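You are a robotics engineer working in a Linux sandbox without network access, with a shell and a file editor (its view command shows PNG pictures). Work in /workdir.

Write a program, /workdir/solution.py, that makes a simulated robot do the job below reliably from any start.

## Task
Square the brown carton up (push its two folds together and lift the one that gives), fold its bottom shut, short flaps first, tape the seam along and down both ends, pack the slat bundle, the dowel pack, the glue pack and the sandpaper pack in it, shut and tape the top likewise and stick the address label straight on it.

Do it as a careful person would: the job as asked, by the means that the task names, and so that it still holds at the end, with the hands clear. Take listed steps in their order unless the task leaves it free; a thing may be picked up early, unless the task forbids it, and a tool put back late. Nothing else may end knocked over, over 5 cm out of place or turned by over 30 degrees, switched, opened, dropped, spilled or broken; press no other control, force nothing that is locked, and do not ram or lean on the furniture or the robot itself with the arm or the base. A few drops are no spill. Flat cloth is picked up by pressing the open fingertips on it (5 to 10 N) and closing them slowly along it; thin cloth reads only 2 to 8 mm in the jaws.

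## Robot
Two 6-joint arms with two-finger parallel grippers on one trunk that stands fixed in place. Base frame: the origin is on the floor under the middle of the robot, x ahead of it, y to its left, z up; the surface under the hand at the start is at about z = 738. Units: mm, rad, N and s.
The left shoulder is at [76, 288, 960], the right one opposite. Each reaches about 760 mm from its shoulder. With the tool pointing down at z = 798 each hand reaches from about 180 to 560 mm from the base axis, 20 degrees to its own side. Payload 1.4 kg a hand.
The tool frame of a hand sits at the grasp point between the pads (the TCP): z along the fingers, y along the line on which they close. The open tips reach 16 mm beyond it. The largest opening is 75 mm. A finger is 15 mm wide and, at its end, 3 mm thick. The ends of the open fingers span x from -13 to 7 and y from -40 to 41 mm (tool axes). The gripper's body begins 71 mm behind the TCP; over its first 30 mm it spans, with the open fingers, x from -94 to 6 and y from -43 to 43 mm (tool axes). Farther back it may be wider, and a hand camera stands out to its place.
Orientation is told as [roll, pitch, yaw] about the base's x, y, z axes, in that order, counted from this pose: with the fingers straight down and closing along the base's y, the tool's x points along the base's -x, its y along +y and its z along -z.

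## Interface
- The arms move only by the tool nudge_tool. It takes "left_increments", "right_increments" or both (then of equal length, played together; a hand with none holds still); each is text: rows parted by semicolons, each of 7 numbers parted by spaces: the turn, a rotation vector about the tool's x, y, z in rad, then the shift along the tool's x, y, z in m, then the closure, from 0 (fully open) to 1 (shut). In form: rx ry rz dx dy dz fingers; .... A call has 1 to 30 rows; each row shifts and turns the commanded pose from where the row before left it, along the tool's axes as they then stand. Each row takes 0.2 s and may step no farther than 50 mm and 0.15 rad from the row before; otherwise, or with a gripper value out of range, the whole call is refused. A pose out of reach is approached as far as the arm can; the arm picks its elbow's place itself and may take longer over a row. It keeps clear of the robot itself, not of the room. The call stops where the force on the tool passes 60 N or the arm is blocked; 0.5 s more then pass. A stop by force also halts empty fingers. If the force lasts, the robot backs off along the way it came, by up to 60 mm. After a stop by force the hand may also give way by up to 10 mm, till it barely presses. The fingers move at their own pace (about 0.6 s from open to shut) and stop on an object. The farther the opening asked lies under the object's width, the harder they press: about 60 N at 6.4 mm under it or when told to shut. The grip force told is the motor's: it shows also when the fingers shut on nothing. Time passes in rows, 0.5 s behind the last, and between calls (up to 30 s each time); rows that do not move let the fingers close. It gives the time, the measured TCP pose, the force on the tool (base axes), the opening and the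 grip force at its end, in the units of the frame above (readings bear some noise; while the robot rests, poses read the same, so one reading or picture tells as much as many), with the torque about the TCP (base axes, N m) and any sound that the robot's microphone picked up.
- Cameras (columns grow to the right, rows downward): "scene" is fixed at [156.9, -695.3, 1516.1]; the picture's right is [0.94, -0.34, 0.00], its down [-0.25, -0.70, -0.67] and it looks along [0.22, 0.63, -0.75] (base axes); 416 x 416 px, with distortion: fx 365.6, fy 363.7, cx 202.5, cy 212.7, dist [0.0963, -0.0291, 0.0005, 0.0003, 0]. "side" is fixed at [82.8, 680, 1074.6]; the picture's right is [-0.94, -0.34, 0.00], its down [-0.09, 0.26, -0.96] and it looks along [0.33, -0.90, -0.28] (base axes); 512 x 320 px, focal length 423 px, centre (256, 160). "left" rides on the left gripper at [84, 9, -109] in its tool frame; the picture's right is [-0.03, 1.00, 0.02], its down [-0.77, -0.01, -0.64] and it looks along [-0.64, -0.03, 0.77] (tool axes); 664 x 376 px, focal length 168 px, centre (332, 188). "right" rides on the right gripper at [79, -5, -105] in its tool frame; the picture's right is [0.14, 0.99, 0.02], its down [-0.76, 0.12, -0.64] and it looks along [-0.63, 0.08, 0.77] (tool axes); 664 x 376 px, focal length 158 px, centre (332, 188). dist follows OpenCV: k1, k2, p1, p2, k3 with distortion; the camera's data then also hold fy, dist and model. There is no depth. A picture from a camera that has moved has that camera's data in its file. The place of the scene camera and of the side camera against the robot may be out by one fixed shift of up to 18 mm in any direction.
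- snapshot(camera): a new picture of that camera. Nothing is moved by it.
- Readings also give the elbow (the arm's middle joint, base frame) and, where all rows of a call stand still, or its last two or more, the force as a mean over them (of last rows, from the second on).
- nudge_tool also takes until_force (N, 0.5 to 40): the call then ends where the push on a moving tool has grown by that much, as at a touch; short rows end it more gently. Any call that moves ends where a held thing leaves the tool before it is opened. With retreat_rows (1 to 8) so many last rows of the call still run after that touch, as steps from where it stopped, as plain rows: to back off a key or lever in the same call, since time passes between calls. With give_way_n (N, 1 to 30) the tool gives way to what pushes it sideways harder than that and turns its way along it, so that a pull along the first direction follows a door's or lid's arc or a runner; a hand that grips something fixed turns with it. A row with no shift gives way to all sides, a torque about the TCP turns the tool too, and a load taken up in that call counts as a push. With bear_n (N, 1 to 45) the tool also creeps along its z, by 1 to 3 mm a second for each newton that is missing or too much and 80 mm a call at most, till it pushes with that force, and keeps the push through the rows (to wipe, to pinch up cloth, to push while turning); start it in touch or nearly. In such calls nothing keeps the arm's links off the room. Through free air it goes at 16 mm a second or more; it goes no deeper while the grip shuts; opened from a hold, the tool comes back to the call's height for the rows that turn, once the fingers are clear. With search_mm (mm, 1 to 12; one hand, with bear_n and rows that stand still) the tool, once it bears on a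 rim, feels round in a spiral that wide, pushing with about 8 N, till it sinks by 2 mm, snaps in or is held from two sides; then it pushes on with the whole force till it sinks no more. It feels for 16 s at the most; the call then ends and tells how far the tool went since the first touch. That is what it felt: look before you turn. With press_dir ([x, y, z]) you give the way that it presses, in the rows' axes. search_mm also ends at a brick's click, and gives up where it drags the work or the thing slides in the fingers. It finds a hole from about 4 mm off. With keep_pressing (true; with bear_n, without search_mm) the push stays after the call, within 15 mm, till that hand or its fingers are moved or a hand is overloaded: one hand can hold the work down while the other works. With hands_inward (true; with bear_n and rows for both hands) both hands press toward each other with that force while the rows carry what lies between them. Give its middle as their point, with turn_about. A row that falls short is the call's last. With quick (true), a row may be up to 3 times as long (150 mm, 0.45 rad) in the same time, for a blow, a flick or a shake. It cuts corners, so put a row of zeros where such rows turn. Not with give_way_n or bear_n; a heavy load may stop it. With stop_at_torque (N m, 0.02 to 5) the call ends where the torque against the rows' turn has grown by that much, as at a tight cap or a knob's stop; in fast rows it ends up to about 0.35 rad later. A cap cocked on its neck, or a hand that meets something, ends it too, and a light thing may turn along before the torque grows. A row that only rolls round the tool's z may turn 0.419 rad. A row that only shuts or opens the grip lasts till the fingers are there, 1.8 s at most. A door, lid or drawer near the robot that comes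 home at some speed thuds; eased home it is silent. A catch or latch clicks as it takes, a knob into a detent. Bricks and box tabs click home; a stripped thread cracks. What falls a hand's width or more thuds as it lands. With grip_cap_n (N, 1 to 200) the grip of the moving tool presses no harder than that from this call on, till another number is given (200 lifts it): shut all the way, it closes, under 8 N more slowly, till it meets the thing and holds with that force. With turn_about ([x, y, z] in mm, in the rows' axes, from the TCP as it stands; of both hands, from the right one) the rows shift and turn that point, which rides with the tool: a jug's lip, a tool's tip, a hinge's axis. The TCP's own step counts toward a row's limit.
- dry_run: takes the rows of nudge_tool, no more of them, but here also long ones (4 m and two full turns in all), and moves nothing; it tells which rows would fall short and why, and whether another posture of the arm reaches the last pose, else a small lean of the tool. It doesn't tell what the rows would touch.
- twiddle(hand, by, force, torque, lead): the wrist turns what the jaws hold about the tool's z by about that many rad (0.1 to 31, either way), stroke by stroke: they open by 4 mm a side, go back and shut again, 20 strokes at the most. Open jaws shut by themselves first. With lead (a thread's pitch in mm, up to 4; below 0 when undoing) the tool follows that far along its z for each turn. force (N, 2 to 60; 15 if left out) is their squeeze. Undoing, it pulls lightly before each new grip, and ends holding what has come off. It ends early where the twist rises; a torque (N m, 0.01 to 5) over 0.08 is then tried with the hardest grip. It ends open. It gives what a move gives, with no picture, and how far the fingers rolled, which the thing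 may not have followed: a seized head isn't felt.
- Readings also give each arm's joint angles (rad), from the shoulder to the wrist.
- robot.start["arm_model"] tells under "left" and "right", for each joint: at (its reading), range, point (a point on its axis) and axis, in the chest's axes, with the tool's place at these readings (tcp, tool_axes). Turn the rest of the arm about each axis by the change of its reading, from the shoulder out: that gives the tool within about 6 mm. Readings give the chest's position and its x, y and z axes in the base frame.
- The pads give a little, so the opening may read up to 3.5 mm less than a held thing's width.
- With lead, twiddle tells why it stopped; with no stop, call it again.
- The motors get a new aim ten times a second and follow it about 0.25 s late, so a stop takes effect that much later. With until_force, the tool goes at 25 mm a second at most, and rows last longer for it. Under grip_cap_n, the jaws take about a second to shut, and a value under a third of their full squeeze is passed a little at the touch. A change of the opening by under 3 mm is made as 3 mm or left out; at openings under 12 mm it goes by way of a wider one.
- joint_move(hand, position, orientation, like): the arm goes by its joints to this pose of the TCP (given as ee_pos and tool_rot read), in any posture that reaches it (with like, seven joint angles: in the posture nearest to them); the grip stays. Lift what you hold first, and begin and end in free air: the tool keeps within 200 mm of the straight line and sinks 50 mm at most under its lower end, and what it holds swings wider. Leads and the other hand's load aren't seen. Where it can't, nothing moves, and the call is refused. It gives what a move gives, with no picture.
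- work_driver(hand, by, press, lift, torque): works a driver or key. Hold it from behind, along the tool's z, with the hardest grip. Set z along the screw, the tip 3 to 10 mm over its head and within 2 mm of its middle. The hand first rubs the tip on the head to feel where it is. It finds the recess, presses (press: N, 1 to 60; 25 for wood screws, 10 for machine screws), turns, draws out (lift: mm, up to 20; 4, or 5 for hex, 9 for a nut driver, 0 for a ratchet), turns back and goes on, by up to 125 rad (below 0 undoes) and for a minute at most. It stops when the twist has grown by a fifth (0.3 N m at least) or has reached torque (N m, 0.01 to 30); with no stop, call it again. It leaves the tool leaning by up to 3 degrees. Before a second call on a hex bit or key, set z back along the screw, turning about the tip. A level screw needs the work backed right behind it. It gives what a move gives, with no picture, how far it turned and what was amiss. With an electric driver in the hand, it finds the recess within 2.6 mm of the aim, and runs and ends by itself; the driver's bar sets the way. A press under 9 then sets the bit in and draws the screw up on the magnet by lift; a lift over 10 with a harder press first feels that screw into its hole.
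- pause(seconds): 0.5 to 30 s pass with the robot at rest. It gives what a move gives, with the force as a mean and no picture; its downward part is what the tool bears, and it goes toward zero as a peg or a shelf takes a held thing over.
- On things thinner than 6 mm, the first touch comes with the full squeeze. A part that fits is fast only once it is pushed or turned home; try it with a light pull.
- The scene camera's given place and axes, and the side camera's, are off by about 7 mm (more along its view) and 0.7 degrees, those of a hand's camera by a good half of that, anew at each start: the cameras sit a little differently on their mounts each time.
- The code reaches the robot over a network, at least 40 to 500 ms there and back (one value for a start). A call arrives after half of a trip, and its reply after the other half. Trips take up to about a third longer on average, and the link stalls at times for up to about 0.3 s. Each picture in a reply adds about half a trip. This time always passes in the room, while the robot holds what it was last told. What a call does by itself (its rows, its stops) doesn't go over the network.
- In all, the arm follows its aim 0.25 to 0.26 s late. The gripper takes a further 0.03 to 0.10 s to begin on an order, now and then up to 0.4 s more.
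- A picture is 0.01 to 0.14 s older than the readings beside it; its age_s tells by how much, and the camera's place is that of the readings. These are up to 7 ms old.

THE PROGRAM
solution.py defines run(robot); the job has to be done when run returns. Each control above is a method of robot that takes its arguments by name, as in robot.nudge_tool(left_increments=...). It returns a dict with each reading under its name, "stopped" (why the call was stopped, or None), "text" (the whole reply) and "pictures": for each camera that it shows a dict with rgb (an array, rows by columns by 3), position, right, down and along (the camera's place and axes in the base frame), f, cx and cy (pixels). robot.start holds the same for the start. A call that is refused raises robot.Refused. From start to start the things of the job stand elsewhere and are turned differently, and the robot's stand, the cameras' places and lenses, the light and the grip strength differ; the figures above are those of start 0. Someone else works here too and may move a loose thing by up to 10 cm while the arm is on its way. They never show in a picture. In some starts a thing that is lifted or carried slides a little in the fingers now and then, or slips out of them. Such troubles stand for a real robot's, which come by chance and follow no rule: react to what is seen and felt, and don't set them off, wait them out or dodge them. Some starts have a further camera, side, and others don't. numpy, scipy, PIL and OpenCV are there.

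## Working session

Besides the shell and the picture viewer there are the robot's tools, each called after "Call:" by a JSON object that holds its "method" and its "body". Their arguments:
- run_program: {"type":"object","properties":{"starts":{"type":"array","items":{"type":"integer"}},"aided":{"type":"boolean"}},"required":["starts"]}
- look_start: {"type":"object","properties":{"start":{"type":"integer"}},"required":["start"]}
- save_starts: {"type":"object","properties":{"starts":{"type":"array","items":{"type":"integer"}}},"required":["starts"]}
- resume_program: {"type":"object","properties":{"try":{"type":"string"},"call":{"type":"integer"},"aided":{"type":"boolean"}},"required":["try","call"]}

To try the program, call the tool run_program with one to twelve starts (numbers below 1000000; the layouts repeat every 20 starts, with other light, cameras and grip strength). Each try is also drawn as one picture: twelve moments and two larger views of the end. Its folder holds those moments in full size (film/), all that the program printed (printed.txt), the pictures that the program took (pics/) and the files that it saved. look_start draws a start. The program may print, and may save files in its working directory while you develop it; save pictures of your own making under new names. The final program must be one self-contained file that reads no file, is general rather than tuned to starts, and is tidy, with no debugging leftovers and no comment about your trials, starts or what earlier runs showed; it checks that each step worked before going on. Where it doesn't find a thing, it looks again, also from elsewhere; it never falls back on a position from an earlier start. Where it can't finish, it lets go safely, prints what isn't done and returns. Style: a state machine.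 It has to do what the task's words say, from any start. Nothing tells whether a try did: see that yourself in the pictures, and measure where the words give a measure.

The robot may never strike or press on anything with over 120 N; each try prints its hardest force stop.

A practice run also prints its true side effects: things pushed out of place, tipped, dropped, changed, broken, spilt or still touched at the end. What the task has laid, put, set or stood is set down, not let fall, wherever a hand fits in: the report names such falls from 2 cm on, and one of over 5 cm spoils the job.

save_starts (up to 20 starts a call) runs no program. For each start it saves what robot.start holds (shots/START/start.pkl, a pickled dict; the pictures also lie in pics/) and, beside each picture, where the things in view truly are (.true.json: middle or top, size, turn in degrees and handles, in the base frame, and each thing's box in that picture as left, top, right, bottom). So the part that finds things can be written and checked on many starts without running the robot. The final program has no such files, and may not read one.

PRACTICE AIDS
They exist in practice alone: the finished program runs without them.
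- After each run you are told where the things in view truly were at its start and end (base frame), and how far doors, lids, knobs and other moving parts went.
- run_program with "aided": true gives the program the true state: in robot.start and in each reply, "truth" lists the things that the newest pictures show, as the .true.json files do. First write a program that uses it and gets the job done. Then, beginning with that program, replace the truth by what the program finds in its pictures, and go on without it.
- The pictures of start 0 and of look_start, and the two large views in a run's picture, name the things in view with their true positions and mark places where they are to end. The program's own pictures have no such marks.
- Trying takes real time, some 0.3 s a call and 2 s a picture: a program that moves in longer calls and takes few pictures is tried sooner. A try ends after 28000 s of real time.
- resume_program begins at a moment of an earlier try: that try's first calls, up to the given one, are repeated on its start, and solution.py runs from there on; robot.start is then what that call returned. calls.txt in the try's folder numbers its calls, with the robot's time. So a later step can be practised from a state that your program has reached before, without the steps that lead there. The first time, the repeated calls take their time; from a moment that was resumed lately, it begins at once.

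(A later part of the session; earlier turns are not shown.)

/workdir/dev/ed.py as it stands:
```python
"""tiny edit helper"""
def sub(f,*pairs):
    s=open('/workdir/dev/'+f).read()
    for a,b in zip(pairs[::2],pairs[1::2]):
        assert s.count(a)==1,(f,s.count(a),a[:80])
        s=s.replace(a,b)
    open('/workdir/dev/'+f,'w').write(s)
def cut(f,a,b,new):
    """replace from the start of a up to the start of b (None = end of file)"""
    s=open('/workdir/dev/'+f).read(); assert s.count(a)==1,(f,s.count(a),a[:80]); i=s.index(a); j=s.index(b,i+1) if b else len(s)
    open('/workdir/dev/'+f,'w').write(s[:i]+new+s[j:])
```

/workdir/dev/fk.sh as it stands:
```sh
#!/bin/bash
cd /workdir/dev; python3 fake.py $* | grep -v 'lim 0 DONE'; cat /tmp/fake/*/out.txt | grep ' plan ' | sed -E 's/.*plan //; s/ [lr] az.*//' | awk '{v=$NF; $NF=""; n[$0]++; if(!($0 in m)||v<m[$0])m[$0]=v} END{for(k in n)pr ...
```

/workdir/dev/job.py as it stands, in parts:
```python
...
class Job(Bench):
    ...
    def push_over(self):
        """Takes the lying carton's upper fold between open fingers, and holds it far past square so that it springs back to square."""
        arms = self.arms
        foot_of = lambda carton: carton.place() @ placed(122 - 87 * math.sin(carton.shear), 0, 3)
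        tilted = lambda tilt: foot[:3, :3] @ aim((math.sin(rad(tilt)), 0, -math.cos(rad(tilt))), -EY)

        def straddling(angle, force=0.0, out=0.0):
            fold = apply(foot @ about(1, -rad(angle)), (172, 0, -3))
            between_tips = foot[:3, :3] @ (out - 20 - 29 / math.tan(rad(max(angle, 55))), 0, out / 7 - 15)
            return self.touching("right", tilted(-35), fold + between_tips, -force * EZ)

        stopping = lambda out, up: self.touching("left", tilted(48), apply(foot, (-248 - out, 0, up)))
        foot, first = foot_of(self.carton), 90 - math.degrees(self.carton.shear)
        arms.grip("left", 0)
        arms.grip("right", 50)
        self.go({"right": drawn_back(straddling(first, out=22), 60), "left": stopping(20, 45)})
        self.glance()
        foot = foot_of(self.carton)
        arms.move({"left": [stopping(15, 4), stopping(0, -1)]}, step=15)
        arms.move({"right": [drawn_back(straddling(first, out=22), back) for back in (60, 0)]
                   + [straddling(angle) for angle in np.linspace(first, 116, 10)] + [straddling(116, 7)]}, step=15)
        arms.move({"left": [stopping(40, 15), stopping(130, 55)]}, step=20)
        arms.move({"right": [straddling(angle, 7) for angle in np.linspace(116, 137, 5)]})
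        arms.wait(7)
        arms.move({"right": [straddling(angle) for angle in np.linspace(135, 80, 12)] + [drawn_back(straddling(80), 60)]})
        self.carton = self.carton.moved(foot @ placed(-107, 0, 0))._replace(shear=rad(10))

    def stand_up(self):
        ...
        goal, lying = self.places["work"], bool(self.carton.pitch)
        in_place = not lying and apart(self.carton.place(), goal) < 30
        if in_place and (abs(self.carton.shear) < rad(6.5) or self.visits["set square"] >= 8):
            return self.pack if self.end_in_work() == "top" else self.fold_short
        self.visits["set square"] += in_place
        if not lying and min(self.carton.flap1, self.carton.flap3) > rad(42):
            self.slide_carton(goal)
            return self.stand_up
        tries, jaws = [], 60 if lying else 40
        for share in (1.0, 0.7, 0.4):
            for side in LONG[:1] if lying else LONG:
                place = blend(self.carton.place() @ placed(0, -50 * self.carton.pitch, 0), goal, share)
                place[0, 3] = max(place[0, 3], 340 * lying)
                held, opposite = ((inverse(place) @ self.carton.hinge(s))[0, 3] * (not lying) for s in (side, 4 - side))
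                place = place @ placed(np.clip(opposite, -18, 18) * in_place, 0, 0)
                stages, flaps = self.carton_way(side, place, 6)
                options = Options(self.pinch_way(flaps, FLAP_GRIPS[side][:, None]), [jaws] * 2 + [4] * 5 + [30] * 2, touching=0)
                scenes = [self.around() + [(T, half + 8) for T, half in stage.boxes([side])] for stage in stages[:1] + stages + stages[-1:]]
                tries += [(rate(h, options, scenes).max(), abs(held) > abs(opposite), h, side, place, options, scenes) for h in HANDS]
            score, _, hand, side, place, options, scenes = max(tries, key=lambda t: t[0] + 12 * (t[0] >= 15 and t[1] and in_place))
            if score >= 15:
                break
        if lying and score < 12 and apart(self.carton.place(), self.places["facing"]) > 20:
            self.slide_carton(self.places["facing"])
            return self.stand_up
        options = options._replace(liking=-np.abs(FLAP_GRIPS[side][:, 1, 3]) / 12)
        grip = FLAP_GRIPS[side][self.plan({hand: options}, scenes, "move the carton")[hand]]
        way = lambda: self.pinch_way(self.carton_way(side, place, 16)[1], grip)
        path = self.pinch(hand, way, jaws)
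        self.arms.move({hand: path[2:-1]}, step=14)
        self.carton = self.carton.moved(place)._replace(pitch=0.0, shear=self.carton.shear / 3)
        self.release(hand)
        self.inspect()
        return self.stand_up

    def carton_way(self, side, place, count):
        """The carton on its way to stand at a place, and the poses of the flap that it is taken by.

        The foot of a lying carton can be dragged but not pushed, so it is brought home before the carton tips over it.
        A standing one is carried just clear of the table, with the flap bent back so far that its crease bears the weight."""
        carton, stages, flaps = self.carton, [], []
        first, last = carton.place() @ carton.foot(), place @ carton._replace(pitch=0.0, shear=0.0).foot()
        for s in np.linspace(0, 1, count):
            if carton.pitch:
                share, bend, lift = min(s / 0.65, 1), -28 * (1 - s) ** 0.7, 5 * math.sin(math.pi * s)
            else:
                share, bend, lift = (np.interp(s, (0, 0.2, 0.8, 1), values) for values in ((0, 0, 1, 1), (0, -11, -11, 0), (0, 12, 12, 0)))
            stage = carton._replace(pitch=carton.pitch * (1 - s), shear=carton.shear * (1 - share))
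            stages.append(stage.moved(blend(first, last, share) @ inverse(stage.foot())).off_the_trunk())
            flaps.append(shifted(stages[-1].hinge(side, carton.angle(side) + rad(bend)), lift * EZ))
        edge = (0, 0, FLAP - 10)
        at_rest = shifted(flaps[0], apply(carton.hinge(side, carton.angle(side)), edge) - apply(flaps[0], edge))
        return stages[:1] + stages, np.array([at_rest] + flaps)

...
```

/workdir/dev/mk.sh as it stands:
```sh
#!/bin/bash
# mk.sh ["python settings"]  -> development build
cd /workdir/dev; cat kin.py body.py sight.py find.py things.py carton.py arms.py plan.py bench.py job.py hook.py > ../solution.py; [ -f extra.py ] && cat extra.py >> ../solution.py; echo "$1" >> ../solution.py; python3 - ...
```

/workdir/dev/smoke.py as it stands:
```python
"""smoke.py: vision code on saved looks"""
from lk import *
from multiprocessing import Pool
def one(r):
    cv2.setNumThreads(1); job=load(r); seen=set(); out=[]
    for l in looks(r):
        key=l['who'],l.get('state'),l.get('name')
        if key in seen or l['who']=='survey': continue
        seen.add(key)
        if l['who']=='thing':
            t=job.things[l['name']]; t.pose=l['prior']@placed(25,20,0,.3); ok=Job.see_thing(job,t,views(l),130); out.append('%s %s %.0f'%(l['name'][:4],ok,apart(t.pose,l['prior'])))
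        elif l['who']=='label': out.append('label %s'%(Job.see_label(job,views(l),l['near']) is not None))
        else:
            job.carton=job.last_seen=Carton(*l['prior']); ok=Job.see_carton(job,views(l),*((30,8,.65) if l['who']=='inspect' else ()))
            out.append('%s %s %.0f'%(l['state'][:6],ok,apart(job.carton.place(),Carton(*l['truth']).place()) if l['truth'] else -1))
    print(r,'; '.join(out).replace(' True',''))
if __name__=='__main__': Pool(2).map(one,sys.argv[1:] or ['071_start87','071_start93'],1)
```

```bash
cd /workdir/dev; cat > e1.py <<'E'
from ed import *
sub('job.py','''        tries, jaws = [], 60 if lying else 40
''','''        tries, jaws, rise = [], 60 if lying else 40, 0 if in_place else 12
''','self.carton_way(side, place, 6)','self.carton_way(side, place, rise, 6)','self.carton_way(side, place, 16)','self.carton_way(side, place, rise, 16)',
'def carton_way(self, side, place, count):','def carton_way(self, side, place, rise, count):',
'''        A standing one is carried just clear of the table, with the flap bent back so far that its crease bears the weight."""''',
'''        A standing one is dragged, or carried just clear of the table with the flap bent back so far that its crease bears the weight."""''',
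'((0, 0, 1, 1), (0, -11, -11, 0), (0, 12, 12, 0))','((0, 0, 1, 1), (0, -rise, -rise, 0), (0, rise, rise, 0))',
'np.linspace(116, 137, 5)','np.linspace(116, 141, 6)','np.linspace(135, 80, 12)','np.linspace(139, 80, 13)')
E
python3 e1.py; ./mk.sh "TROUBLES=30"; python3 smoke.py | tail -1 | cut -c1-100; timeout 540 ./fk.sh 1 7 3 11 2>&1 | cut -c1-570
```

```text
071_start93 slat 93; recove 3; sand 4; glue 85; dowe 2; lay_ou 2; lay_ou 2; square 3; square 3; stan
7 == withdraw call 685 t 0 cpu 50 lim 3 DONE
crease a flap 160/14; push it along 228/13; fold the flaps 180/10; pin the label 20/26; pack the slat bundle 99/32; tape the seam 80/17; take the label 20/20; move the slat bundle 100/30; pack the glue pack 99/30; press the label down 20/36; move the glue pack 95/31; turn the carton over 20/32; move the carton 196/14; move the dowel pack 95/17; move the sandpaper pack 85/35; pack the dowel pack 98/20; pack the sandpaper pack 99/33; move the tape gun 30/9; 
```

Call:
{"method": "run_program", "body": {"starts": [184,187,188,189,190,192,193,194,195,197,198,199], "aided": true}}

```text
start 184: the program ran to its end; ended at 1777 s after 907 calls; force stops 0; side effects: none; picture: runs/091_start184/film.png
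truly, at the start (base frame, mm): brown carton middle [367.0, -70.0, 739.0], turned -79.0 degrees; slat bundle middle [436.0, 150.0, 749.0], turned -8.0 degrees; brown carton inside top [323.0, -79.0, 826.0], turned -79.0 degrees; dowel pack middle [448.0, 250.0, 754.0], turned 157.0 degrees; glue pack middle [655.0, 96.0, 756.0], turned -94.0 degrees; sandpaper pack middle [361.0, 300.0, 750.0], turned -104.0 degrees; address label middle [582.0, -407.0, 813.0], turned -95.0 degrees; brown carton front bottom flap middle [275.0, -89.0, 739.0], turned to 0.0 degrees (shut 90.0, open 0.0); brown carton back bottom flap middle [308.0, -255.0, 749.0], turned to 0.0 degrees (shut 90.0, open 0.0); brown carton left bottom flap middle [272.0, -53.0, 746.0], turned to 0.0 degrees (shut 90.0, open 0.0); brown carton back wall middle [400.0, -237.0, 749.0], turned to 178.0 degrees (shut 90.0, open 0.0); brown carton left wall middle [360.0, -36.0, 746.0], turned to 2.0 degrees (shut 90.0, open 0.0); brown carton right bottom flap middle [318.0, -289.0, 742.0], turned to -0.0 degrees (shut 90.0, open 0.0); brown carton right wall middle [407.0, -272.0, 742.0], turned to 2.0 degrees (shut 90.0, open 0.0); brown carton front top flap middle [459.0, -52.0, 739.0], turned to 0.0 degrees (shut 90.0, open 0.0); brown carton left top flap middle [448.0, -18.0, 746.0], turned to 0.0 degrees (shut 90.0, open 0.0)
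truly, at the end (base frame, mm): brown carton middle [451.0, 33.0, 790.0], turned -65.0 degrees; slat bundle middle [405.0, 11.0, 757.0], turned 114.0 degrees; brown carton inside top [372.0, -3.0, 745.0], turned -65.0 degrees; dowel pack middle [337.0, -2.0, 786.0], turned -67.0 degrees; glue pack middle [395.0, 31.0, 786.0], turned 113.0 degrees; sandpaper pack middle [334.0, 4.0, 757.0], turned -67.0 degrees; address label middle [329.0, -21.0, 843.0], turned 24.0 degrees; red tape gun middle [338.0, -546.0, 767.0], turned 50.0 degrees; label feeder middle [608.0, -410.0, 775.0], turned -95.0 degrees; brown carton right wall middle [423.0, -114.0, 790.0], turned to 89.9 degrees (shut 90.0, open 0.0); brown carton left wall middle [322.0, 107.0, 790.0], turned to 89.9 degrees (shut 90.0, open 0.0); brown carton right top flap middle [405.0, -75.0, 837.0], turned to 89.8 degrees (shut 90.0, open 0.0); brown carton left top flap middle [340.0, 68.0, 837.0], turned to 89.8 degrees (shut 90.0, open 0.0)
truly, parts that move: brown carton front bottom flap turns from 90 (shut) to 0 (open) degrees: 0 at the start, -2.9 to 90.3 on the way, 90 at the end; brown carton back bottom flap turns from 90 (shut) to 0 (open) degrees: 0 at the start, -22.7 to 90.3 on the way, 90 at the end; brown carton left bottom flap turns from 90 (shut) to 0 (open) degrees: 0 at the start, 0 to 150.4 on the way, 89.7 at the end; brown carton back wall turns from 90 (shut) to 0 (open) degrees: 178 at the start, 45 to 178 on the way, 90.1 at the end; brown carton left wall turns from 90 (shut) to 0 (open) degrees: 2 at the start, 2 to 135 on the way, 89.9 at the end; brown carton right bottom flap turns from 90 (shut) to 0 (open) degrees: -0 at the start, -1.1 to 154 on the way, 89.7 at the end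; brown carton right wall turns from 90 (shut) to 0 (open) degrees: 2 at the start, 2 to 135 on the way, 89.9 at the end; brown carton front top flap turns from 90 (shut) to 0 (open) degrees: 0 at the start, -2.8 to 90.3 on the way, 90.1 at the end
pack: the slat bundle has moved

start 187: the program ran to its end; ended at 2118 s after 976 calls; force stops 0; side effects: none; picture: runs/091_start187/film.png
truly, at the start (base frame, mm): brown carton middle [343.0, -137.0, 735.0], turned -115.0 degrees; slat bundle middle [357.0, 106.0, 745.0], turned 26.0 degrees; brown carton inside top [302.0, -119.0, 822.0], turned -115.0 degrees; dowel pack middle [539.0, 117.0, 749.0], turned 43.0 degrees; glue pack middle [610.0, -22.0, 750.0], turned 19.0 degrees; sandpaper pack middle [443.0, 288.0, 745.0], turned -82.0 degrees; address label middle [522.0, -434.0, 809.0], turned -105.0 degrees; brown carton left wall middle [357.0, -105.0, 742.0], turned to 2.0 degrees (shut 90.0, open 0.0); brown carton front top flap middle [428.0, -176.0, 735.0], turned to 0.0 degrees (shut 90.0, open 0.0); brown carton left top flap middle [439.0, -143.0, 742.0], turned to 0.0 degrees (shut 90.0, open 0.0); brown carton back wall middle [272.0, -292.0, 745.0], turned to 178.0 degrees (shut 90.0, open 0.0); brown carton left bottom flap middle [276.0, -68.0, 742.0], turned to 0.0 degrees (shut 90.0, open 0.0); brown carton front bottom flap middle [257.0, -98.0, 735.0], turned to 0.0 degrees (shut 90.0, open 0.0); brown carton back top flap middle [357.0, -331.0, 745.0], turned to 0.0 degrees (shut 90.0, open 0.0); brown carton back bottom flap middle [187.0, -252.0, 745.0], turned to 0.0 degrees (shut 90.0, open 0.0); brown carton right wall middle [257.0, -324.0, 738.0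], turned to 2.0 degrees (shut 90.0, open 0.0)
truly, at the end (base frame, mm): brown carton middle [455.0, 37.0, 786.0], turned -65.0 degrees; slat bundle middle [406.0, 17.0, 752.0], turned 115.0 degrees; brown carton inside top [376.0, 1.0, 741.0], turned -65.0 degrees; dowel pack middle [325.0, -29.0, 777.0], turned 115.0 degrees; glue pack middle [406.0, 18.0, 781.0], turned 116.0 degrees; sandpaper pack middle [337.0, 14.0, 752.0], turned 116.0 degrees; address label middle [336.0, -8.0, 838.0], turned 25.0 degrees; label feeder middle [547.0, -440.0, 771.0], turned -105.0 degrees; red tape gun middle [404.0, -593.0, 762.0], turned -3.0 degrees; brown carton left wall middle [325.0, 112.0, 786.0], turned to 89.9 degrees (shut 90.0, open 0.0); brown carton left top flap middle [343.0, 73.0, 833.0], turned to 89.8 degrees (shut 90.0, open 0.0); brown carton right top flap middle [409.0, -70.0, 833.0], turned to 89.8 degrees (shut 90.0, open 0.0); brown carton right wall middle [426.0, -110.0, 786.0], turned to 89.9 degrees (shut 90.0, open 0.0)
truly, parts that move: brown carton left wall turns from 90 (shut) to 0 (open) degrees: 2 at the start, 2 to 135 on the way, 89.9 at the end; brown carton front top flap turns from 90 (shut) to 0 (open) degrees: 0 at the start, 0 to 90.3 on the way, 90.1 at the end; brown carton left top flap turns from 90 (shut) to 0 (open) degrees: 0 at the start, 0 to 112.6 on the way, 89.8 at the end; brown carton back wall turns from 90 (shut) to 0 (open) degrees: 178 at the start, 45 to 178 on the way, 90.1 at the end; brown carton left bottom flap turns from 90 (shut) to 0 (open) degrees: 0 at the start, -0.1 to 153.6 on the way, 89.7 at the end; brown carton front bottom flap turns from 90 (shut) to 0 (open) degrees: 0 at the start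, -1.1 to 90.3 on the way, 90 at the end; brown carton back top flap turns from 90 (shut) to 0 (open) degrees: 0 at the start, -20 to 90.3 on the way, 90.1 at the end; brown carton back bottom flap turns from 90 (shut) to 0 (open) degrees: 0 at the start, -22.6 to 90.3 on the way, 90 at the end
pack: the move ended early: stopped in row 9 (left hand): the held thing left the tool; the commanded pose is now the measured one

start 188: the program ran to its end; ended at 1969 s after 1001 calls; force stops 0; side effects: none; picture: runs/091_start188/film.png
truly, at the start (base frame, mm): brown carton middle [393.0, -45.0, 750.0], turned -98.0 degrees; slat bundle middle [360.0, 284.0, 760.0], turned -147.0 degrees; brown carton inside top [349.0, -39.0, 836.0], turned -98.0 degrees; dowel pack middle [520.0, 319.0, 764.0], turned -152.0 degrees; glue pack middle [586.0, 112.0, 765.0], turned -1.0 degrees; sandpaper pack middle [647.0, -147.0, 760.0], turned 96.0 degrees; address label middle [556.0, -415.0, 823.0], turned -98.0 degrees; red tape gun middle [358.0, -492.0, 777.0], turned -2.0 degrees; brown carton right bottom flap middle [277.0, -236.0, 753.0], turned to -0.0 degrees (shut 90.0, open 0.0); brown carton right wall middle [366.0, -249.0, 753.0], turned to 2.0 degrees (shut 90.0, open 0.0); brown carton back bottom flap middle [278.0, -201.0, 760.0], turned to 0.0 degrees (shut 90.0, open 0.0); brown carton back wall middle [371.0, -213.0, 760.0], turned to 178.0 degrees (shut 90.0, open 0.0); label feeder middle [582.0, -418.0, 785.0], turned -98.0 degrees; brown carton back top flap middle [464.0, -226.0, 760.0], turned to 0.0 degrees (shut 90.0, open 0.0)
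truly, at the end (base frame, mm): brown carton middle [455.0, 19.0, 800.0], turned -70.0 degrees; slat bundle middle [405.0, 3.0, 767.0], turned -71.0 degrees; brown carton inside top [374.0, -11.0, 756.0], turned -70.0 degrees; dowel pack middle [324.0, 48.0, 771.0], turned -71.0 degrees; glue pack middle [399.0, 21.0, 795.0], turned 109.0 degrees; sandpaper pack middle [349.0, -43.0, 766.0], turned -71.0 degrees; address label middle [331.0, -29.0, 853.0], turned 21.0 degrees; red tape gun middle [346.0, -495.0, 777.0], turned 5.0 degrees; label feeder middle [582.0, -418.0, 785.0], turned -98.0 degrees; brown carton right wall middle [416.0, -126.0, 800.0], turned to 89.9 degrees (shut 90.0, open 0.0); brown carton right top flap middle [401.0, -85.0, 847.0], turned to 89.9 degrees (shut 90.0, open 0.0); brown carton left wall middle [331.0, 103.0, 800.0], turned to 89.9 degrees (shut 90.0, open 0.0); brown carton left top flap middle [346.0, 63.0, 847.0], turned to 89.9 degrees (shut 90.0, open 0.0)
truly, parts that move: brown carton right bottom flap turns from 90 (shut) to 0 (open) degrees: -0 at the start, -0.1 to 158.1 on the way, 89.7 at the end; brown carton right wall turns from 90 (shut) to 0 (open) degrees: 2 at the start, 2 to 135 on the way, 89.9 at the end; brown carton back bottom flap turns from 90 (shut) to 0 (open) degrees: 0 at the start, -20.3 to 90.4 on the way, 90 at the end; brown carton back wall turns from 90 (shut) to 0 (open) degrees: 178 at the start, 45 to 178 on the way, 90.1 at the end; brown carton back top flap turns from 90 (shut) to 0 (open) degrees: 0 at the start, -20.9 to 90.3 on the way, 90.2 at the end; brown carton front bottom flap turns from 90 (shut) to 0 (open) degrees: 0 at the start, -6.6 to 90.4 on the way, 90 at the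 end; brown carton left bottom flap turns from 90 (shut) to 0 (open) degrees: 0 at the start, 0 to 160 on the way, 89.7 at the end; brown carton left wall turns from 90 (shut) to 0 (open) degrees: 2 at the start, 2 to 135 on the way, 89.9 at the end
fold short: the flap hasn't gone down
fold short: the flap hasn't gone down

start 189: the program ran to its end; ended at 1790 s after 936 calls; force stops 0; side effects: none; picture: runs/091_start189/film.png
truly, at the start (base frame, mm): brown carton middle [412.0, -93.0, 738.0], turned -84.0 degrees; slat bundle middle [380.0, 155.0, 748.0], turned 173.0 degrees; brown carton inside top [367.0, -98.0, 825.0], turned -84.0 degrees; dowel pack middle [625.0, -21.0, 754.0], turned -53.0 degrees; glue pack middle [542.0, 182.0, 755.0], turned -47.0 degrees; sandpaper pack middle [424.0, 291.0, 750.0], turned -135.0 degrees; address label middle [603.0, -431.0, 812.0], turned -123.0 degrees; brown carton left bottom flap middle [319.0, -69.0, 745.0], turned to 0.0 degrees (shut 90.0, open 0.0); brown carton front bottom flap middle [319.0, -104.0, 738.0], turned to 0.0 degrees (shut 90.0, open 0.0); brown carton left wall middle [408.0, -59.0, 745.0], turned to 2.0 degrees (shut 90.0, open 0.0); brown carton back bottom flap middle [337.0, -273.0, 748.0], turned to 0.0 degrees (shut 90.0, open 0.0); brown carton back wall middle [431.0, -262.0, 748.0], turned to 178.0 degrees (shut 90.0, open 0.0); brown carton left top flap middle [497.0, -49.0, 745.0], turned to 0.0 degrees (shut 90.0, open 0.0); brown carton front top flap middle [505.0, -83.0, 738.0], turned to 0.0 degrees (shut 90.0, open 0.0); brown carton back top flap middle [524.0, -252.0, 748.0], turned to 0.0 degrees (shut 90.0, open 0.0); red tape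 gun middle [315.0, -515.0, 766.0], turned 58.0 degrees
truly, at the end (base frame, mm): brown carton middle [443.0, 26.0, 789.0], turned -64.0 degrees; slat bundle middle [394.0, 3.0, 756.0], turned -67.0 degrees; brown carton inside top [365.0, -11.0, 744.0], turned -64.0 degrees; dowel pack middle [327.0, -6.0, 786.0], turned 116.0 degrees; glue pack middle [384.0, 23.0, 786.0], turned 116.0 degrees; sandpaper pack middle [328.0, -6.0, 756.0], turned 115.0 degrees; address label middle [326.0, -34.0, 842.0], turned 27.0 degrees; red tape gun middle [336.0, -528.0, 766.0], turned 57.0 degrees; label feeder middle [624.0, -446.0, 774.0], turned -123.0 degrees; brown carton right top flap middle [399.0, -82.0, 836.0], turned to 89.7 degrees (shut 90.0, open 0.0); brown carton right wall middle [417.0, -121.0, 789.0], turned to 89.9 degrees (shut 90.0, open 0.0); brown carton left wall middle [312.0, 98.0, 789.0], turned to 89.9 degrees (shut 90.0, open 0.0); brown carton left top flap middle [330.0, 59.0, 836.0], turned to 89.7 degrees (shut 90.0, open 0.0)
truly, parts that move: brown carton left bottom flap turns from 90 (shut) to 0 (open) degrees: 0 at the start, -0.7 to 144.4 on the way, 89.7 at the end; brown carton front bottom flap turns from 90 (shut) to 0 (open) degrees: 0 at the start, -6 to 90.3 on the way, 90 at the end; brown carton left wall turns from 90 (shut) to 0 (open) degrees: 2 at the start, 2 to 135 on the way, 89.9 at the end; brown carton back bottom flap turns from 90 (shut) to 0 (open) degrees: 0 at the start, -22 to 90.3 on the way, 90 at the end; brown carton back wall turns from 90 (shut) to 0 (open) degrees: 178 at the start, 45 to 178 on the way, 90.1 at the end; brown carton left top flap turns from 90 (shut) to 0 (open) degrees: 0 at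 the start, 0 to 102.7 on the way, 89.7 at the end; brown carton front top flap turns from 90 (shut) to 0 (open) degrees: 0 at the start, -2.7 to 90.3 on the way, 90 at the end; brown carton back top flap turns from 90 (shut) to 0 (open) degrees: 0 at the start, -20.6 to 90.3 on the way, 89.8 at the end

start 190: the program ran to its end; ended at 2123 s after 1095 calls; force stops 0; side effects: none; picture: runs/091_start190/film.png
truly, at the start (base frame, mm): brown carton middle [406.0, -7.0, 736.0], turned -103.0 degrees; slat bundle middle [471.0, 188.0, 746.0], turned -24.0 degrees; brown carton inside top [362.0, 2.0, 822.0], turned -103.0 degrees; dowel pack middle [700.0, 215.0, 750.0], turned -110.0 degrees; glue pack middle [446.0, 395.0, 752.0], turned -4.0 degrees; sandpaper pack middle [502.0, 303.0, 746.0], turned -26.0 degrees; address label middle [609.0, -264.0, 809.0], turned -83.0 degrees; red tape gun middle [394.0, -423.0, 763.0], turned 23.0 degrees; brown carton right wall middle [360.0, -208.0, 739.0], turned to 2.0 degrees (shut 90.0, open 0.0); brown carton right bottom flap middle [273.0, -188.0, 739.0], turned to -0.0 degrees (shut 90.0, open 0.0); brown carton back wall middle [368.0, -173.0, 746.0], turned to 178.0 degrees (shut 90.0, open 0.0); brown carton back bottom flap middle [276.0, -152.0, 746.0], turned to 0.0 degrees (shut 90.0, open 0.0); brown carton back top flap middle [460.0, -194.0, 746.0], turned to 0.0 degrees (shut 90.0, open 0.0)
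truly, at the end (base frame, mm): brown carton middle [454.0, 26.0, 786.0], turned -66.0 degrees; slat bundle middle [400.0, 10.0, 753.0], turned 116.0 degrees; brown carton inside top [375.0, -9.0, 742.0], turned -66.0 degrees; dowel pack middle [326.0, -4.0, 782.0], turned -66.0 degrees; glue pack middle [390.0, 26.0, 782.0], turned 117.0 degrees; sandpaper pack middle [328.0, -6.0, 753.0], turned 115.0 degrees; address label middle [336.0, -26.0, 840.0], turned 24.0 degrees; red tape gun middle [379.0, -426.0, 763.0], turned 29.0 degrees; brown carton right top flap middle [407.0, -81.0, 833.0], turned to 89.8 degrees (shut 90.0, open 0.0); brown carton right wall middle [425.0, -121.0, 786.0], turned to 89.9 degrees (shut 90.0, open 0.0); brown carton left wall middle [325.0, 102.0, 786.0], turned to 89.9 degrees (shut 90.0, open 0.0); brown carton left top flap middle [342.0, 62.0, 833.0], turned to 89.8 degrees (shut 90.0, open 0.0); label feeder middle [635.0, -261.0, 771.0], turned -83.0 degrees
truly, parts that move: brown carton right wall turns from 90 (shut) to 0 (open) degrees: 2 at the start, 2 to 135 on the way, 89.9 at the end; brown carton right bottom flap turns from 90 (shut) to 0 (open) degrees: -0 at the start, -1.2 to 153.5 on the way, 89.7 at the end; brown carton back wall turns from 90 (shut) to 0 (open) degrees: 178 at the start, 45 to 178 on the way, 90.1 at the end; brown carton back bottom flap turns from 90 (shut) to 0 (open) degrees: 0 at the start, -21.8 to 90.4 on the way, 90 at the end; brown carton back top flap turns from 90 (shut) to 0 (open) degrees: 0 at the start, -17.4 to 90.3 on the way, 89.4 at the end; brown carton right top flap turns from 90 (shut) to 0 (open) degrees: -0 at the start, -1.6 to 109.7 on the way, 89.8 at the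 end; brown carton left bottom flap turns from 90 (shut) to 0 (open) degrees: 0 at the start, 0 to 160.6 on the way, 89.7 at the end; brown carton front bottom flap turns from 90 (shut) to 0 (open) degrees: 0 at the start, -2.8 to 90.5 on the way, 90 at the end
clear space: the slat bundle has moved
tip over: the carton has slipped out
stand up: the carton has moved
tape: the move ended early: stopped in row 17 (right hand): the held thing left the tool; the commanded pose is now the measured one

start 192: the program ran to its end; ended at 1955 s after 1026 calls; force stops 0; side effects: none; picture: runs/091_start192/film.png
truly, at the start (base frame, mm): brown carton middle [439.0, -19.0, 733.0], turned -77.0 degrees; slat bundle middle [536.0, 250.0, 743.0], turned 13.0 degrees; brown carton inside top [395.0, -29.0, 819.0], turned -77.0 degrees; dowel pack middle [442.0, 365.0, 747.0], turned 151.0 degrees; glue pack middle [664.0, 61.0, 748.0], turned -7.0 degrees; sandpaper pack middle [597.0, 364.0, 743.0], turned -3.0 degrees; address label middle [686.0, -184.0, 806.0], turned -77.0 degrees; brown carton front bottom flap middle [347.0, -40.0, 733.0], turned to 0.0 degrees (shut 90.0, open 0.0); brown carton left bottom flap middle [343.0, -5.0, 740.0], turned to 0.0 degrees (shut 90.0, open 0.0); brown carton back bottom flap middle [385.0, -206.0, 742.0], turned to 0.0 degrees (shut 90.0, open 0.0); brown carton right bottom flap middle [397.0, -239.0, 736.0], turned to -0.0 degrees (shut 90.0, open 0.0); brown carton left wall middle [431.0, 15.0, 740.0], turned to 2.0 degrees (shut 90.0, open 0.0); brown carton back wall middle [477.0, -185.0, 742.0], turned to 178.0 degrees (shut 90.0, open 0.0); brown carton right wall middle [485.0, -220.0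, 736.0], turned to 2.0 degrees (shut 90.0, open 0.0); brown carton front top flap middle [530.0, 2.0, 733.0], turned to 0.0 degrees (shut 90.0, open 0.0); brown carton left top flap middle [518.0, 35.0, 740.0], turned to 0.0 degrees (shut 90.0, open 0.0)
truly, at the end (base frame, mm): brown carton middle [457.0, 34.0, 783.0], turned -62.0 degrees; slat bundle middle [423.0, 18.0, 750.0], turned 117.0 degrees; brown carton inside top [381.0, -7.0, 739.0], turned -62.0 degrees; dowel pack middle [342.0, -4.0, 778.0], turned -62.0 degrees; glue pack middle [404.0, 35.0, 779.0], turned 120.0 degrees; sandpaper pack middle [343.0, 0.0, 750.0], turned 118.0 degrees; address label middle [345.0, -24.0, 836.0], turned 28.0 degrees; red tape gun middle [549.0, -424.0, 760.0], turned 10.0 degrees; brown carton right top flap middle [417.0, -76.0, 830.0], turned to 89.9 degrees (shut 90.0, open 0.0); brown carton right wall middle [437.0, -115.0, 783.0], turned to 89.9 degrees (shut 90.0, open 0.0); brown carton left wall middle [324.0, 101.0, 783.0], turned to 89.9 degrees (shut 90.0, open 0.0); brown carton left top flap middle [344.0, 63.0, 830.0], turned to 89.9 degrees (shut 90.0, open 0.0)
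truly, parts that move: brown carton front bottom flap turns from 90 (shut) to 0 (open) degrees: 0 at the start, -2.7 to 90.3 on the way, 90 at the end; brown carton left bottom flap turns from 90 (shut) to 0 (open) degrees: 0 at the start, -0.3 to 160.1 on the way, 89.7 at the end; brown carton back bottom flap turns from 90 (shut) to 0 (open) degrees: 0 at the start, -22.3 to 90.3 on the way, 90 at the end; brown carton right bottom flap turns from 90 (shut) to 0 (open) degrees: -0 at the start, -0.3 to 147.1 on the way, 89.7 at the end; brown carton left wall turns from 90 (shut) to 0 (open) degrees: 2 at the start, 2 to 135 on the way, 89.9 at the end; brown carton back wall turns from 90 (shut) to 0 (open) degrees: 178 at the start, 45 to 178 on the way, 90.1 at the end; brown carton right wall turns from 90 (shut) to 0 (open) degrees: 2 at the start, 2 to 135 on the way, 89.9 at the end; brown carton front top flap turns from 90 (shut) to 0 (open) degrees: 0 at the start, -0.2 to 90.3 on the way, 90.2 at the end
fold short: the flap isn't between the fingers

start 193: the program ran to its end; ended at 1948 s after 1024 calls; force stops 0; side effects: none; picture: runs/091_start193/film.png
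truly, at the start (base frame, mm): brown carton middle [299.0, 36.0, 735.0], turned -75.0 degrees; slat bundle middle [320.0, 224.0, 745.0], turned -179.0 degrees; brown carton inside top [256.0, 24.0, 822.0], turned -75.0 degrees; dowel pack middle [406.0, 337.0, 749.0], turned 55.0 degrees; glue pack middle [229.0, 300.0, 750.0], turned -175.0 degrees; sandpaper pack middle [494.0, 159.0, 745.0], turned -137.0 degrees; address label middle [542.0, -211.0, 808.0], turned -91.0 degrees; brown carton front bottom flap middle [209.0, 11.0, 735.0], turned to 0.0 degrees (shut 90.0, open 0.0); brown carton left bottom flap middle [203.0, 46.0, 742.0], turned to 0.0 degrees (shut 90.0, open 0.0); brown carton left wall middle [290.0, 70.0, 742.0], turned to 2.0 degrees (shut 90.0, open 0.0); brown carton back bottom flap middle [254.0, -153.0, 745.0], turned to 0.0 degrees (shut 90.0, open 0.0); brown carton back wall middle [344.0, -128.0, 745.0], turned to 178.0 degrees (shut 90.0, open 0.0); brown carton right bottom flap middle [267.0, -186.0, 738.0], turned to -0.0 degrees (shut 90.0, open 0.0); brown carton right wall middle [353.0, -162.0, 738.0], turned to 2.0 degrees (shut 90.0, open 0.0); brown carton left top flap middle [377.0, 94.0, 742.0], turned to 0.0 degrees (shut 90.0, open 0.0); brown carton front top flap middle [390.0, 61.0, 735.0], turned to 0.0 degrees (shut 90.0, open 0.0)
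truly, at the end (base frame, mm): brown carton middle [443.0, 73.0, 785.0], turned -66.0 degrees; slat bundle middle [399.0, 59.0, 752.0], turned -67.0 degrees; brown carton inside top [364.0, 38.0, 741.0], turned -66.0 degrees; dowel pack middle [328.0, 45.0, 779.0], turned 113.0 degrees; glue pack middle [389.0, 76.0, 781.0], turned -67.0 degrees; sandpaper pack middle [328.0, 51.0, 752.0], turned -67.0 degrees; address label middle [324.0, 20.0, 838.0], turned 25.0 degrees; red tape gun middle [395.0, -423.0, 762.0], turned 34.0 degrees; brown carton left top flap middle [332.0, 110.0, 832.0], turned to 89.8 degrees (shut 90.0, open 0.0); brown carton left wall middle [315.0, 149.0, 785.0], turned to 89.9 degrees (shut 90.0, open 0.0); label feeder middle [568.0, -211.0, 771.0], turned -91.0 degrees; brown carton front top flap middle [404.0, 55.0, 836.0], turned to 90.1 degrees (shut 90.0, open 0.0)
truly, parts that move: brown carton front bottom flap turns from 90 (shut) to 0 (open) degrees: 0 at the start, -3.5 to 90.3 on the way, 90 at the end; brown carton left bottom flap turns from 90 (shut) to 0 (open) degrees: 0 at the start, -1 to 153.8 on the way, 89.7 at the end; brown carton left wall turns from 90 (shut) to 0 (open) degrees: 2 at the start, 2 to 135 on the way, 89.9 at the end; brown carton back bottom flap turns from 90 (shut) to 0 (open) degrees: 0 at the start, -20.2 to 90.4 on the way, 90 at the end; brown carton back wall turns from 90 (shut) to 0 (open) degrees: 178 at the start, 45 to 178 on the way, 90.1 at the end; brown carton right bottom flap turns from 90 (shut) to 0 (open) degrees: -0 at the start, -0.5 to 160 on the way, 89.7 at the end; brown carton right wall turns from 90 (shut) to 0 (open) degrees: 2 at the start, 2 to 135 on the way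, 89.9 at the end; brown carton left top flap turns from 90 (shut) to 0 (open) degrees: 0 at the start, 0 to 110.4 on the way, 89.8 at the end
clear space: the move ended early: stopped in row 5 (left hand): the held thing left the tool; the commanded pose is now the measured one
tip over: the carton has slipped out
pack: the move ended early: stopped in row 6 (left hand): the held thing left the tool; the commanded pose is now the measured one

start 194: the program ran to its end; ended at 1074 s after 476 calls; force stops 0; side effects: none; picture: runs/091_start194/film.png
truly, at the start (base frame, mm): brown carton middle [249.0, -142.0, 735.0], turned -121.0 degrees; slat bundle middle [428.0, 175.0, 745.0], turned 142.0 degrees; brown carton inside top [211.0, -120.0, 822.0], turned -121.0 degrees; dowel pack middle [444.0, -17.0, 749.0], turned -74.0 degrees; glue pack middle [581.0, -81.0, 750.0], turned -62.0 degrees; sandpaper pack middle [413.0, -267.0, 745.0], turned -138.0 degrees; address label middle [254.0, -546.0, 809.0], turned -121.0 degrees; brown carton back top flap middle [244.0, -336.0, 745.0], turned to 0.0 degrees (shut 90.0, open 0.0); brown carton front top flap middle [330.0, -190.0, 735.0], turned to 0.0 degrees (shut 90.0, open 0.0); brown carton left top flap middle [345.0, -158.0, 742.0], turned to 0.0 degrees (shut 90.0, open 0.0); brown carton back wall middle [163.0, -289.0, 745.0], turned to 178.0 degrees (shut 90.0, open 0.0); brown carton left wall middle [267.0, -112.0, 742.0], turned to 2.0 degrees (shut 90.0, open 0.0); brown carton back bottom flap middle [82.0, -241.0, 745.0], turned to 0.0 degrees (shut 90.0, open 0.0); carton leaflet middle [605.0, -393.0, 866.0], turned -121.0 degrees; label feeder middle [277.0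, -559.0, 771.0], turned -121.0 degrees; brown carton front bottom flap middle [168.0, -95.0, 735.0], turned to 0.0 degrees (shut 90.0, open 0.0)
truly, at the end (base frame, mm): brown carton middle [287.0, -44.0, 870.0], turned -67.0 degrees; slat bundle middle [578.0, 216.0, 745.0], turned 120.0 degrees; brown carton inside top [367.0, -11.0, 915.0], turned -67.0 degrees; dowel pack middle [420.0, 376.0, 749.0], turned 0.0 degrees; glue pack middle [382.0, -639.0, 750.0], turned -120.0 degrees; sandpaper pack middle [363.0, -437.0, 745.0], turned -120.0 degrees; address label middle [254.0, -546.0, 809.0], turned -121.0 degrees; label feeder middle [277.0, -559.0, 771.0], turned -121.0 degrees; carton leaflet middle [609.0, -398.0, 866.0], turned -121.0 degrees; brown carton right wall middle [415.0, -125.0, 870.0], turned to 88.1 degrees (shut 90.0, open 0.0); brown carton right bottom flap middle [399.0, -85.0, 914.0], turned to 93.5 degrees (shut 90.0, open 0.0); brown carton left wall middle [321.0, 99.0, 870.0], turned to 88.1 degrees (shut 90.0, open 0.0); brown carton left bottom flap middle [336.0, 59.0, 912.0], turned to 97.1 degrees (shut 90.0, open 0.0); brown carton front bottom flap middle [318.0, -31.0, 947.0], turned to 52.7 degrees (shut 90.0, open 0.0); brown carton right top flap middle [415.0, -126.0, 780.0], turned to -0.0 degrees (shut 90.0, open 0.0); brown carton left top flap middle [321.0, 99.0, 780.0], turned to 1.0 degrees (shut 90.0, open 0.0)
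truly, parts that move: brown carton back top flap turns from 90 (shut) to 0 (open) degrees: 0 at the start, 0 to 2.2 on the way, 0.8 at the end; brown carton front top flap turns from 90 (shut) to 0 (open) degrees: 0 at the start, -0.1 to 0.9 on the way, 0.4 at the end; brown carton left top flap turns from 90 (shut) to 0 (open) degrees: 0 at the start, 0 to 1.2 on the way, 1 at the end; brown carton back wall turns from 90 (shut) to 0 (open) degrees: 178 at the start, 45 to 178 on the way, 91.9 at the end; brown carton left wall turns from 90 (shut) to 0 (open) degrees: 2 at the start, 2 to 135 on the way, 88.1 at the end; brown carton back bottom flap turns from 90 (shut) to 0 (open) degrees: 0 at the start, -22.7 to 90.4 on the way, 52.5 at the end; brown carton front bottom flap turns from 90 (shut) to 0 (open) degrees: 0 at the start, -2.6 to 90.4 on the way, 52.7 at the end; brown carton left bottom flap turns from 90 (shut) to 0 (open) degrees: 0 at the start, 0 to 161.2 on the way, 97.1 at the end
ready gun: the tape gun has moved
ready gun: there is no room to move the tape gun
ready gun: there is no room to move the tape gun
ready gun: there is no room to move the tape gun
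ready gun: there is no room to move the tape gun
ready gun: there is no room to move the tape gun
ready gun: there is no room to move the tape gun
Not done: shutting and taping its bottom, packing it, shutting and taping its top, sticking the label on

start 195: the program ran to its end; ended at 2509 s after 1187 calls; force stops 0; side effects: none; picture: runs/091_start195/film.png
truly, at the start (base frame, mm): brown carton middle [359.0, -124.0, 743.0], turned -95.0 degrees; slat bundle middle [432.0, 63.0, 753.0], turned 157.0 degrees; brown carton inside top [314.0, -120.0, 829.0], turned -95.0 degrees; dowel pack middle [409.0, 261.0, 758.0], turned -146.0 degrees; glue pack middle [562.0, 162.0, 759.0], turned -159.0 degrees; sandpaper pack middle [557.0, -165.0, 754.0], turned 106.0 degrees; address label middle [516.0, -497.0, 816.0], turned -103.0 degrees; brown carton front bottom flap middle [265.0, -116.0, 743.0], turned to 0.0 degrees (shut 90.0, open 0.0); brown carton back bottom flap middle [249.0, -285.0, 753.0], turned to 0.0 degrees (shut 90.0, open 0.0); brown carton left bottom flap middle [272.0, -81.0, 750.0], turned to 0.0 degrees (shut 90.0, open 0.0); brown carton back wall middle [343.0, -293.0, 753.0], turned to 178.0 degrees (shut 90.0, open 0.0); brown carton left wall middle [362.0, -89.0, 750.0], turned to 2.0 degrees (shut 90.0, open 0.0); brown carton right bottom flap middle [250.0, -320.0, 746.0], turned to -0.0 degrees (shut 90.0, open 0.0); brown carton right wall middle [340.0, -329.0, 746.0], turned to 2.0 degrees (shut 90.0, open 0.0); brown carton front top flap middle [452.0, -133.0, 743.0], turned to 0.0 degrees (shut 90.0, open 0.0); brown carton left top flap middle [451.0, -97.0, 750.0], turned to 0.0 degrees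 (shut 90.0, open 0.0)
truly, at the end (base frame, mm): brown carton middle [457.0, 54.0, 793.0], turned -64.0 degrees; slat bundle middle [412.0, 24.0, 760.0], turned -66.0 degrees; brown carton inside top [378.0, 16.0, 749.0], turned -64.0 degrees; dowel pack middle [337.0, 17.0, 787.0], turned 114.0 degrees; glue pack middle [403.0, 38.0, 790.0], turned -68.0 degrees; sandpaper pack middle [354.0, -19.0, 760.0], turned 114.0 degrees; address label middle [516.0, -497.0, 816.0], turned -103.0 degrees; red tape gun middle [557.0, -370.0, 805.0], turned 127.0 degrees; label feeder middle [541.0, -503.0, 778.0], turned -103.0 degrees; brown carton left wall middle [325.0, 126.0, 793.0], turned to 89.9 degrees (shut 90.0, open 0.0); brown carton left top flap middle [344.0, 87.0, 840.0], turned to 89.9 degrees (shut 90.0, open 0.0); brown carton right wall middle [431.0, -94.0, 793.0], turned to 89.9 degrees (shut 90.0, open 0.0); brown carton right top flap middle [412.0, -55.0, 840.0], turned to 89.9 degrees (shut 90.0, open 0.0); brown carton front top flap middle [418.0, 35.0, 844.0], turned to 90.2 degrees (shut 90.0, open 0.0)
truly, parts that move: brown carton front bottom flap turns from 90 (shut) to 0 (open) degrees: 0 at the start, -3.3 to 90.3 on the way, 90 at the end; brown carton back bottom flap turns from 90 (shut) to 0 (open) degrees: 0 at the start, -21.3 to 90.3 on the way, 90 at the end; brown carton left bottom flap turns from 90 (shut) to 0 (open) degrees: 0 at the start, -0.5 to 153.5 on the way, 89.7 at the end; brown carton back wall turns from 90 (shut) to 0 (open) degrees: 178 at the start, 45 to 178 on the way, 90.1 at the end; brown carton left wall turns from 90 (shut) to 0 (open) degrees: 2 at the start, 2 to 135 on the way, 89.9 at the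 end; brown carton right bottom flap turns from 90 (shut) to 0 (open) degrees: -0 at the start, -0.3 to 154.9 on the way, 89.7 at the end; brown carton right wall turns from 90 (shut) to 0 (open) degrees: 2 at the start, 2 to 135 on the way, 89.9 at the end; brown carton front top flap turns from 90 (shut) to 0 (open) degrees: 0 at the start, -3.2 to 90.3 on the way, 90.2 at the end
clear space: the glue pack has moved
pack: the move ended early: stopped in row 5 (right hand): the held thing left the tool; the commanded pose is now the measured one
pack: the glue pack clings to a finger
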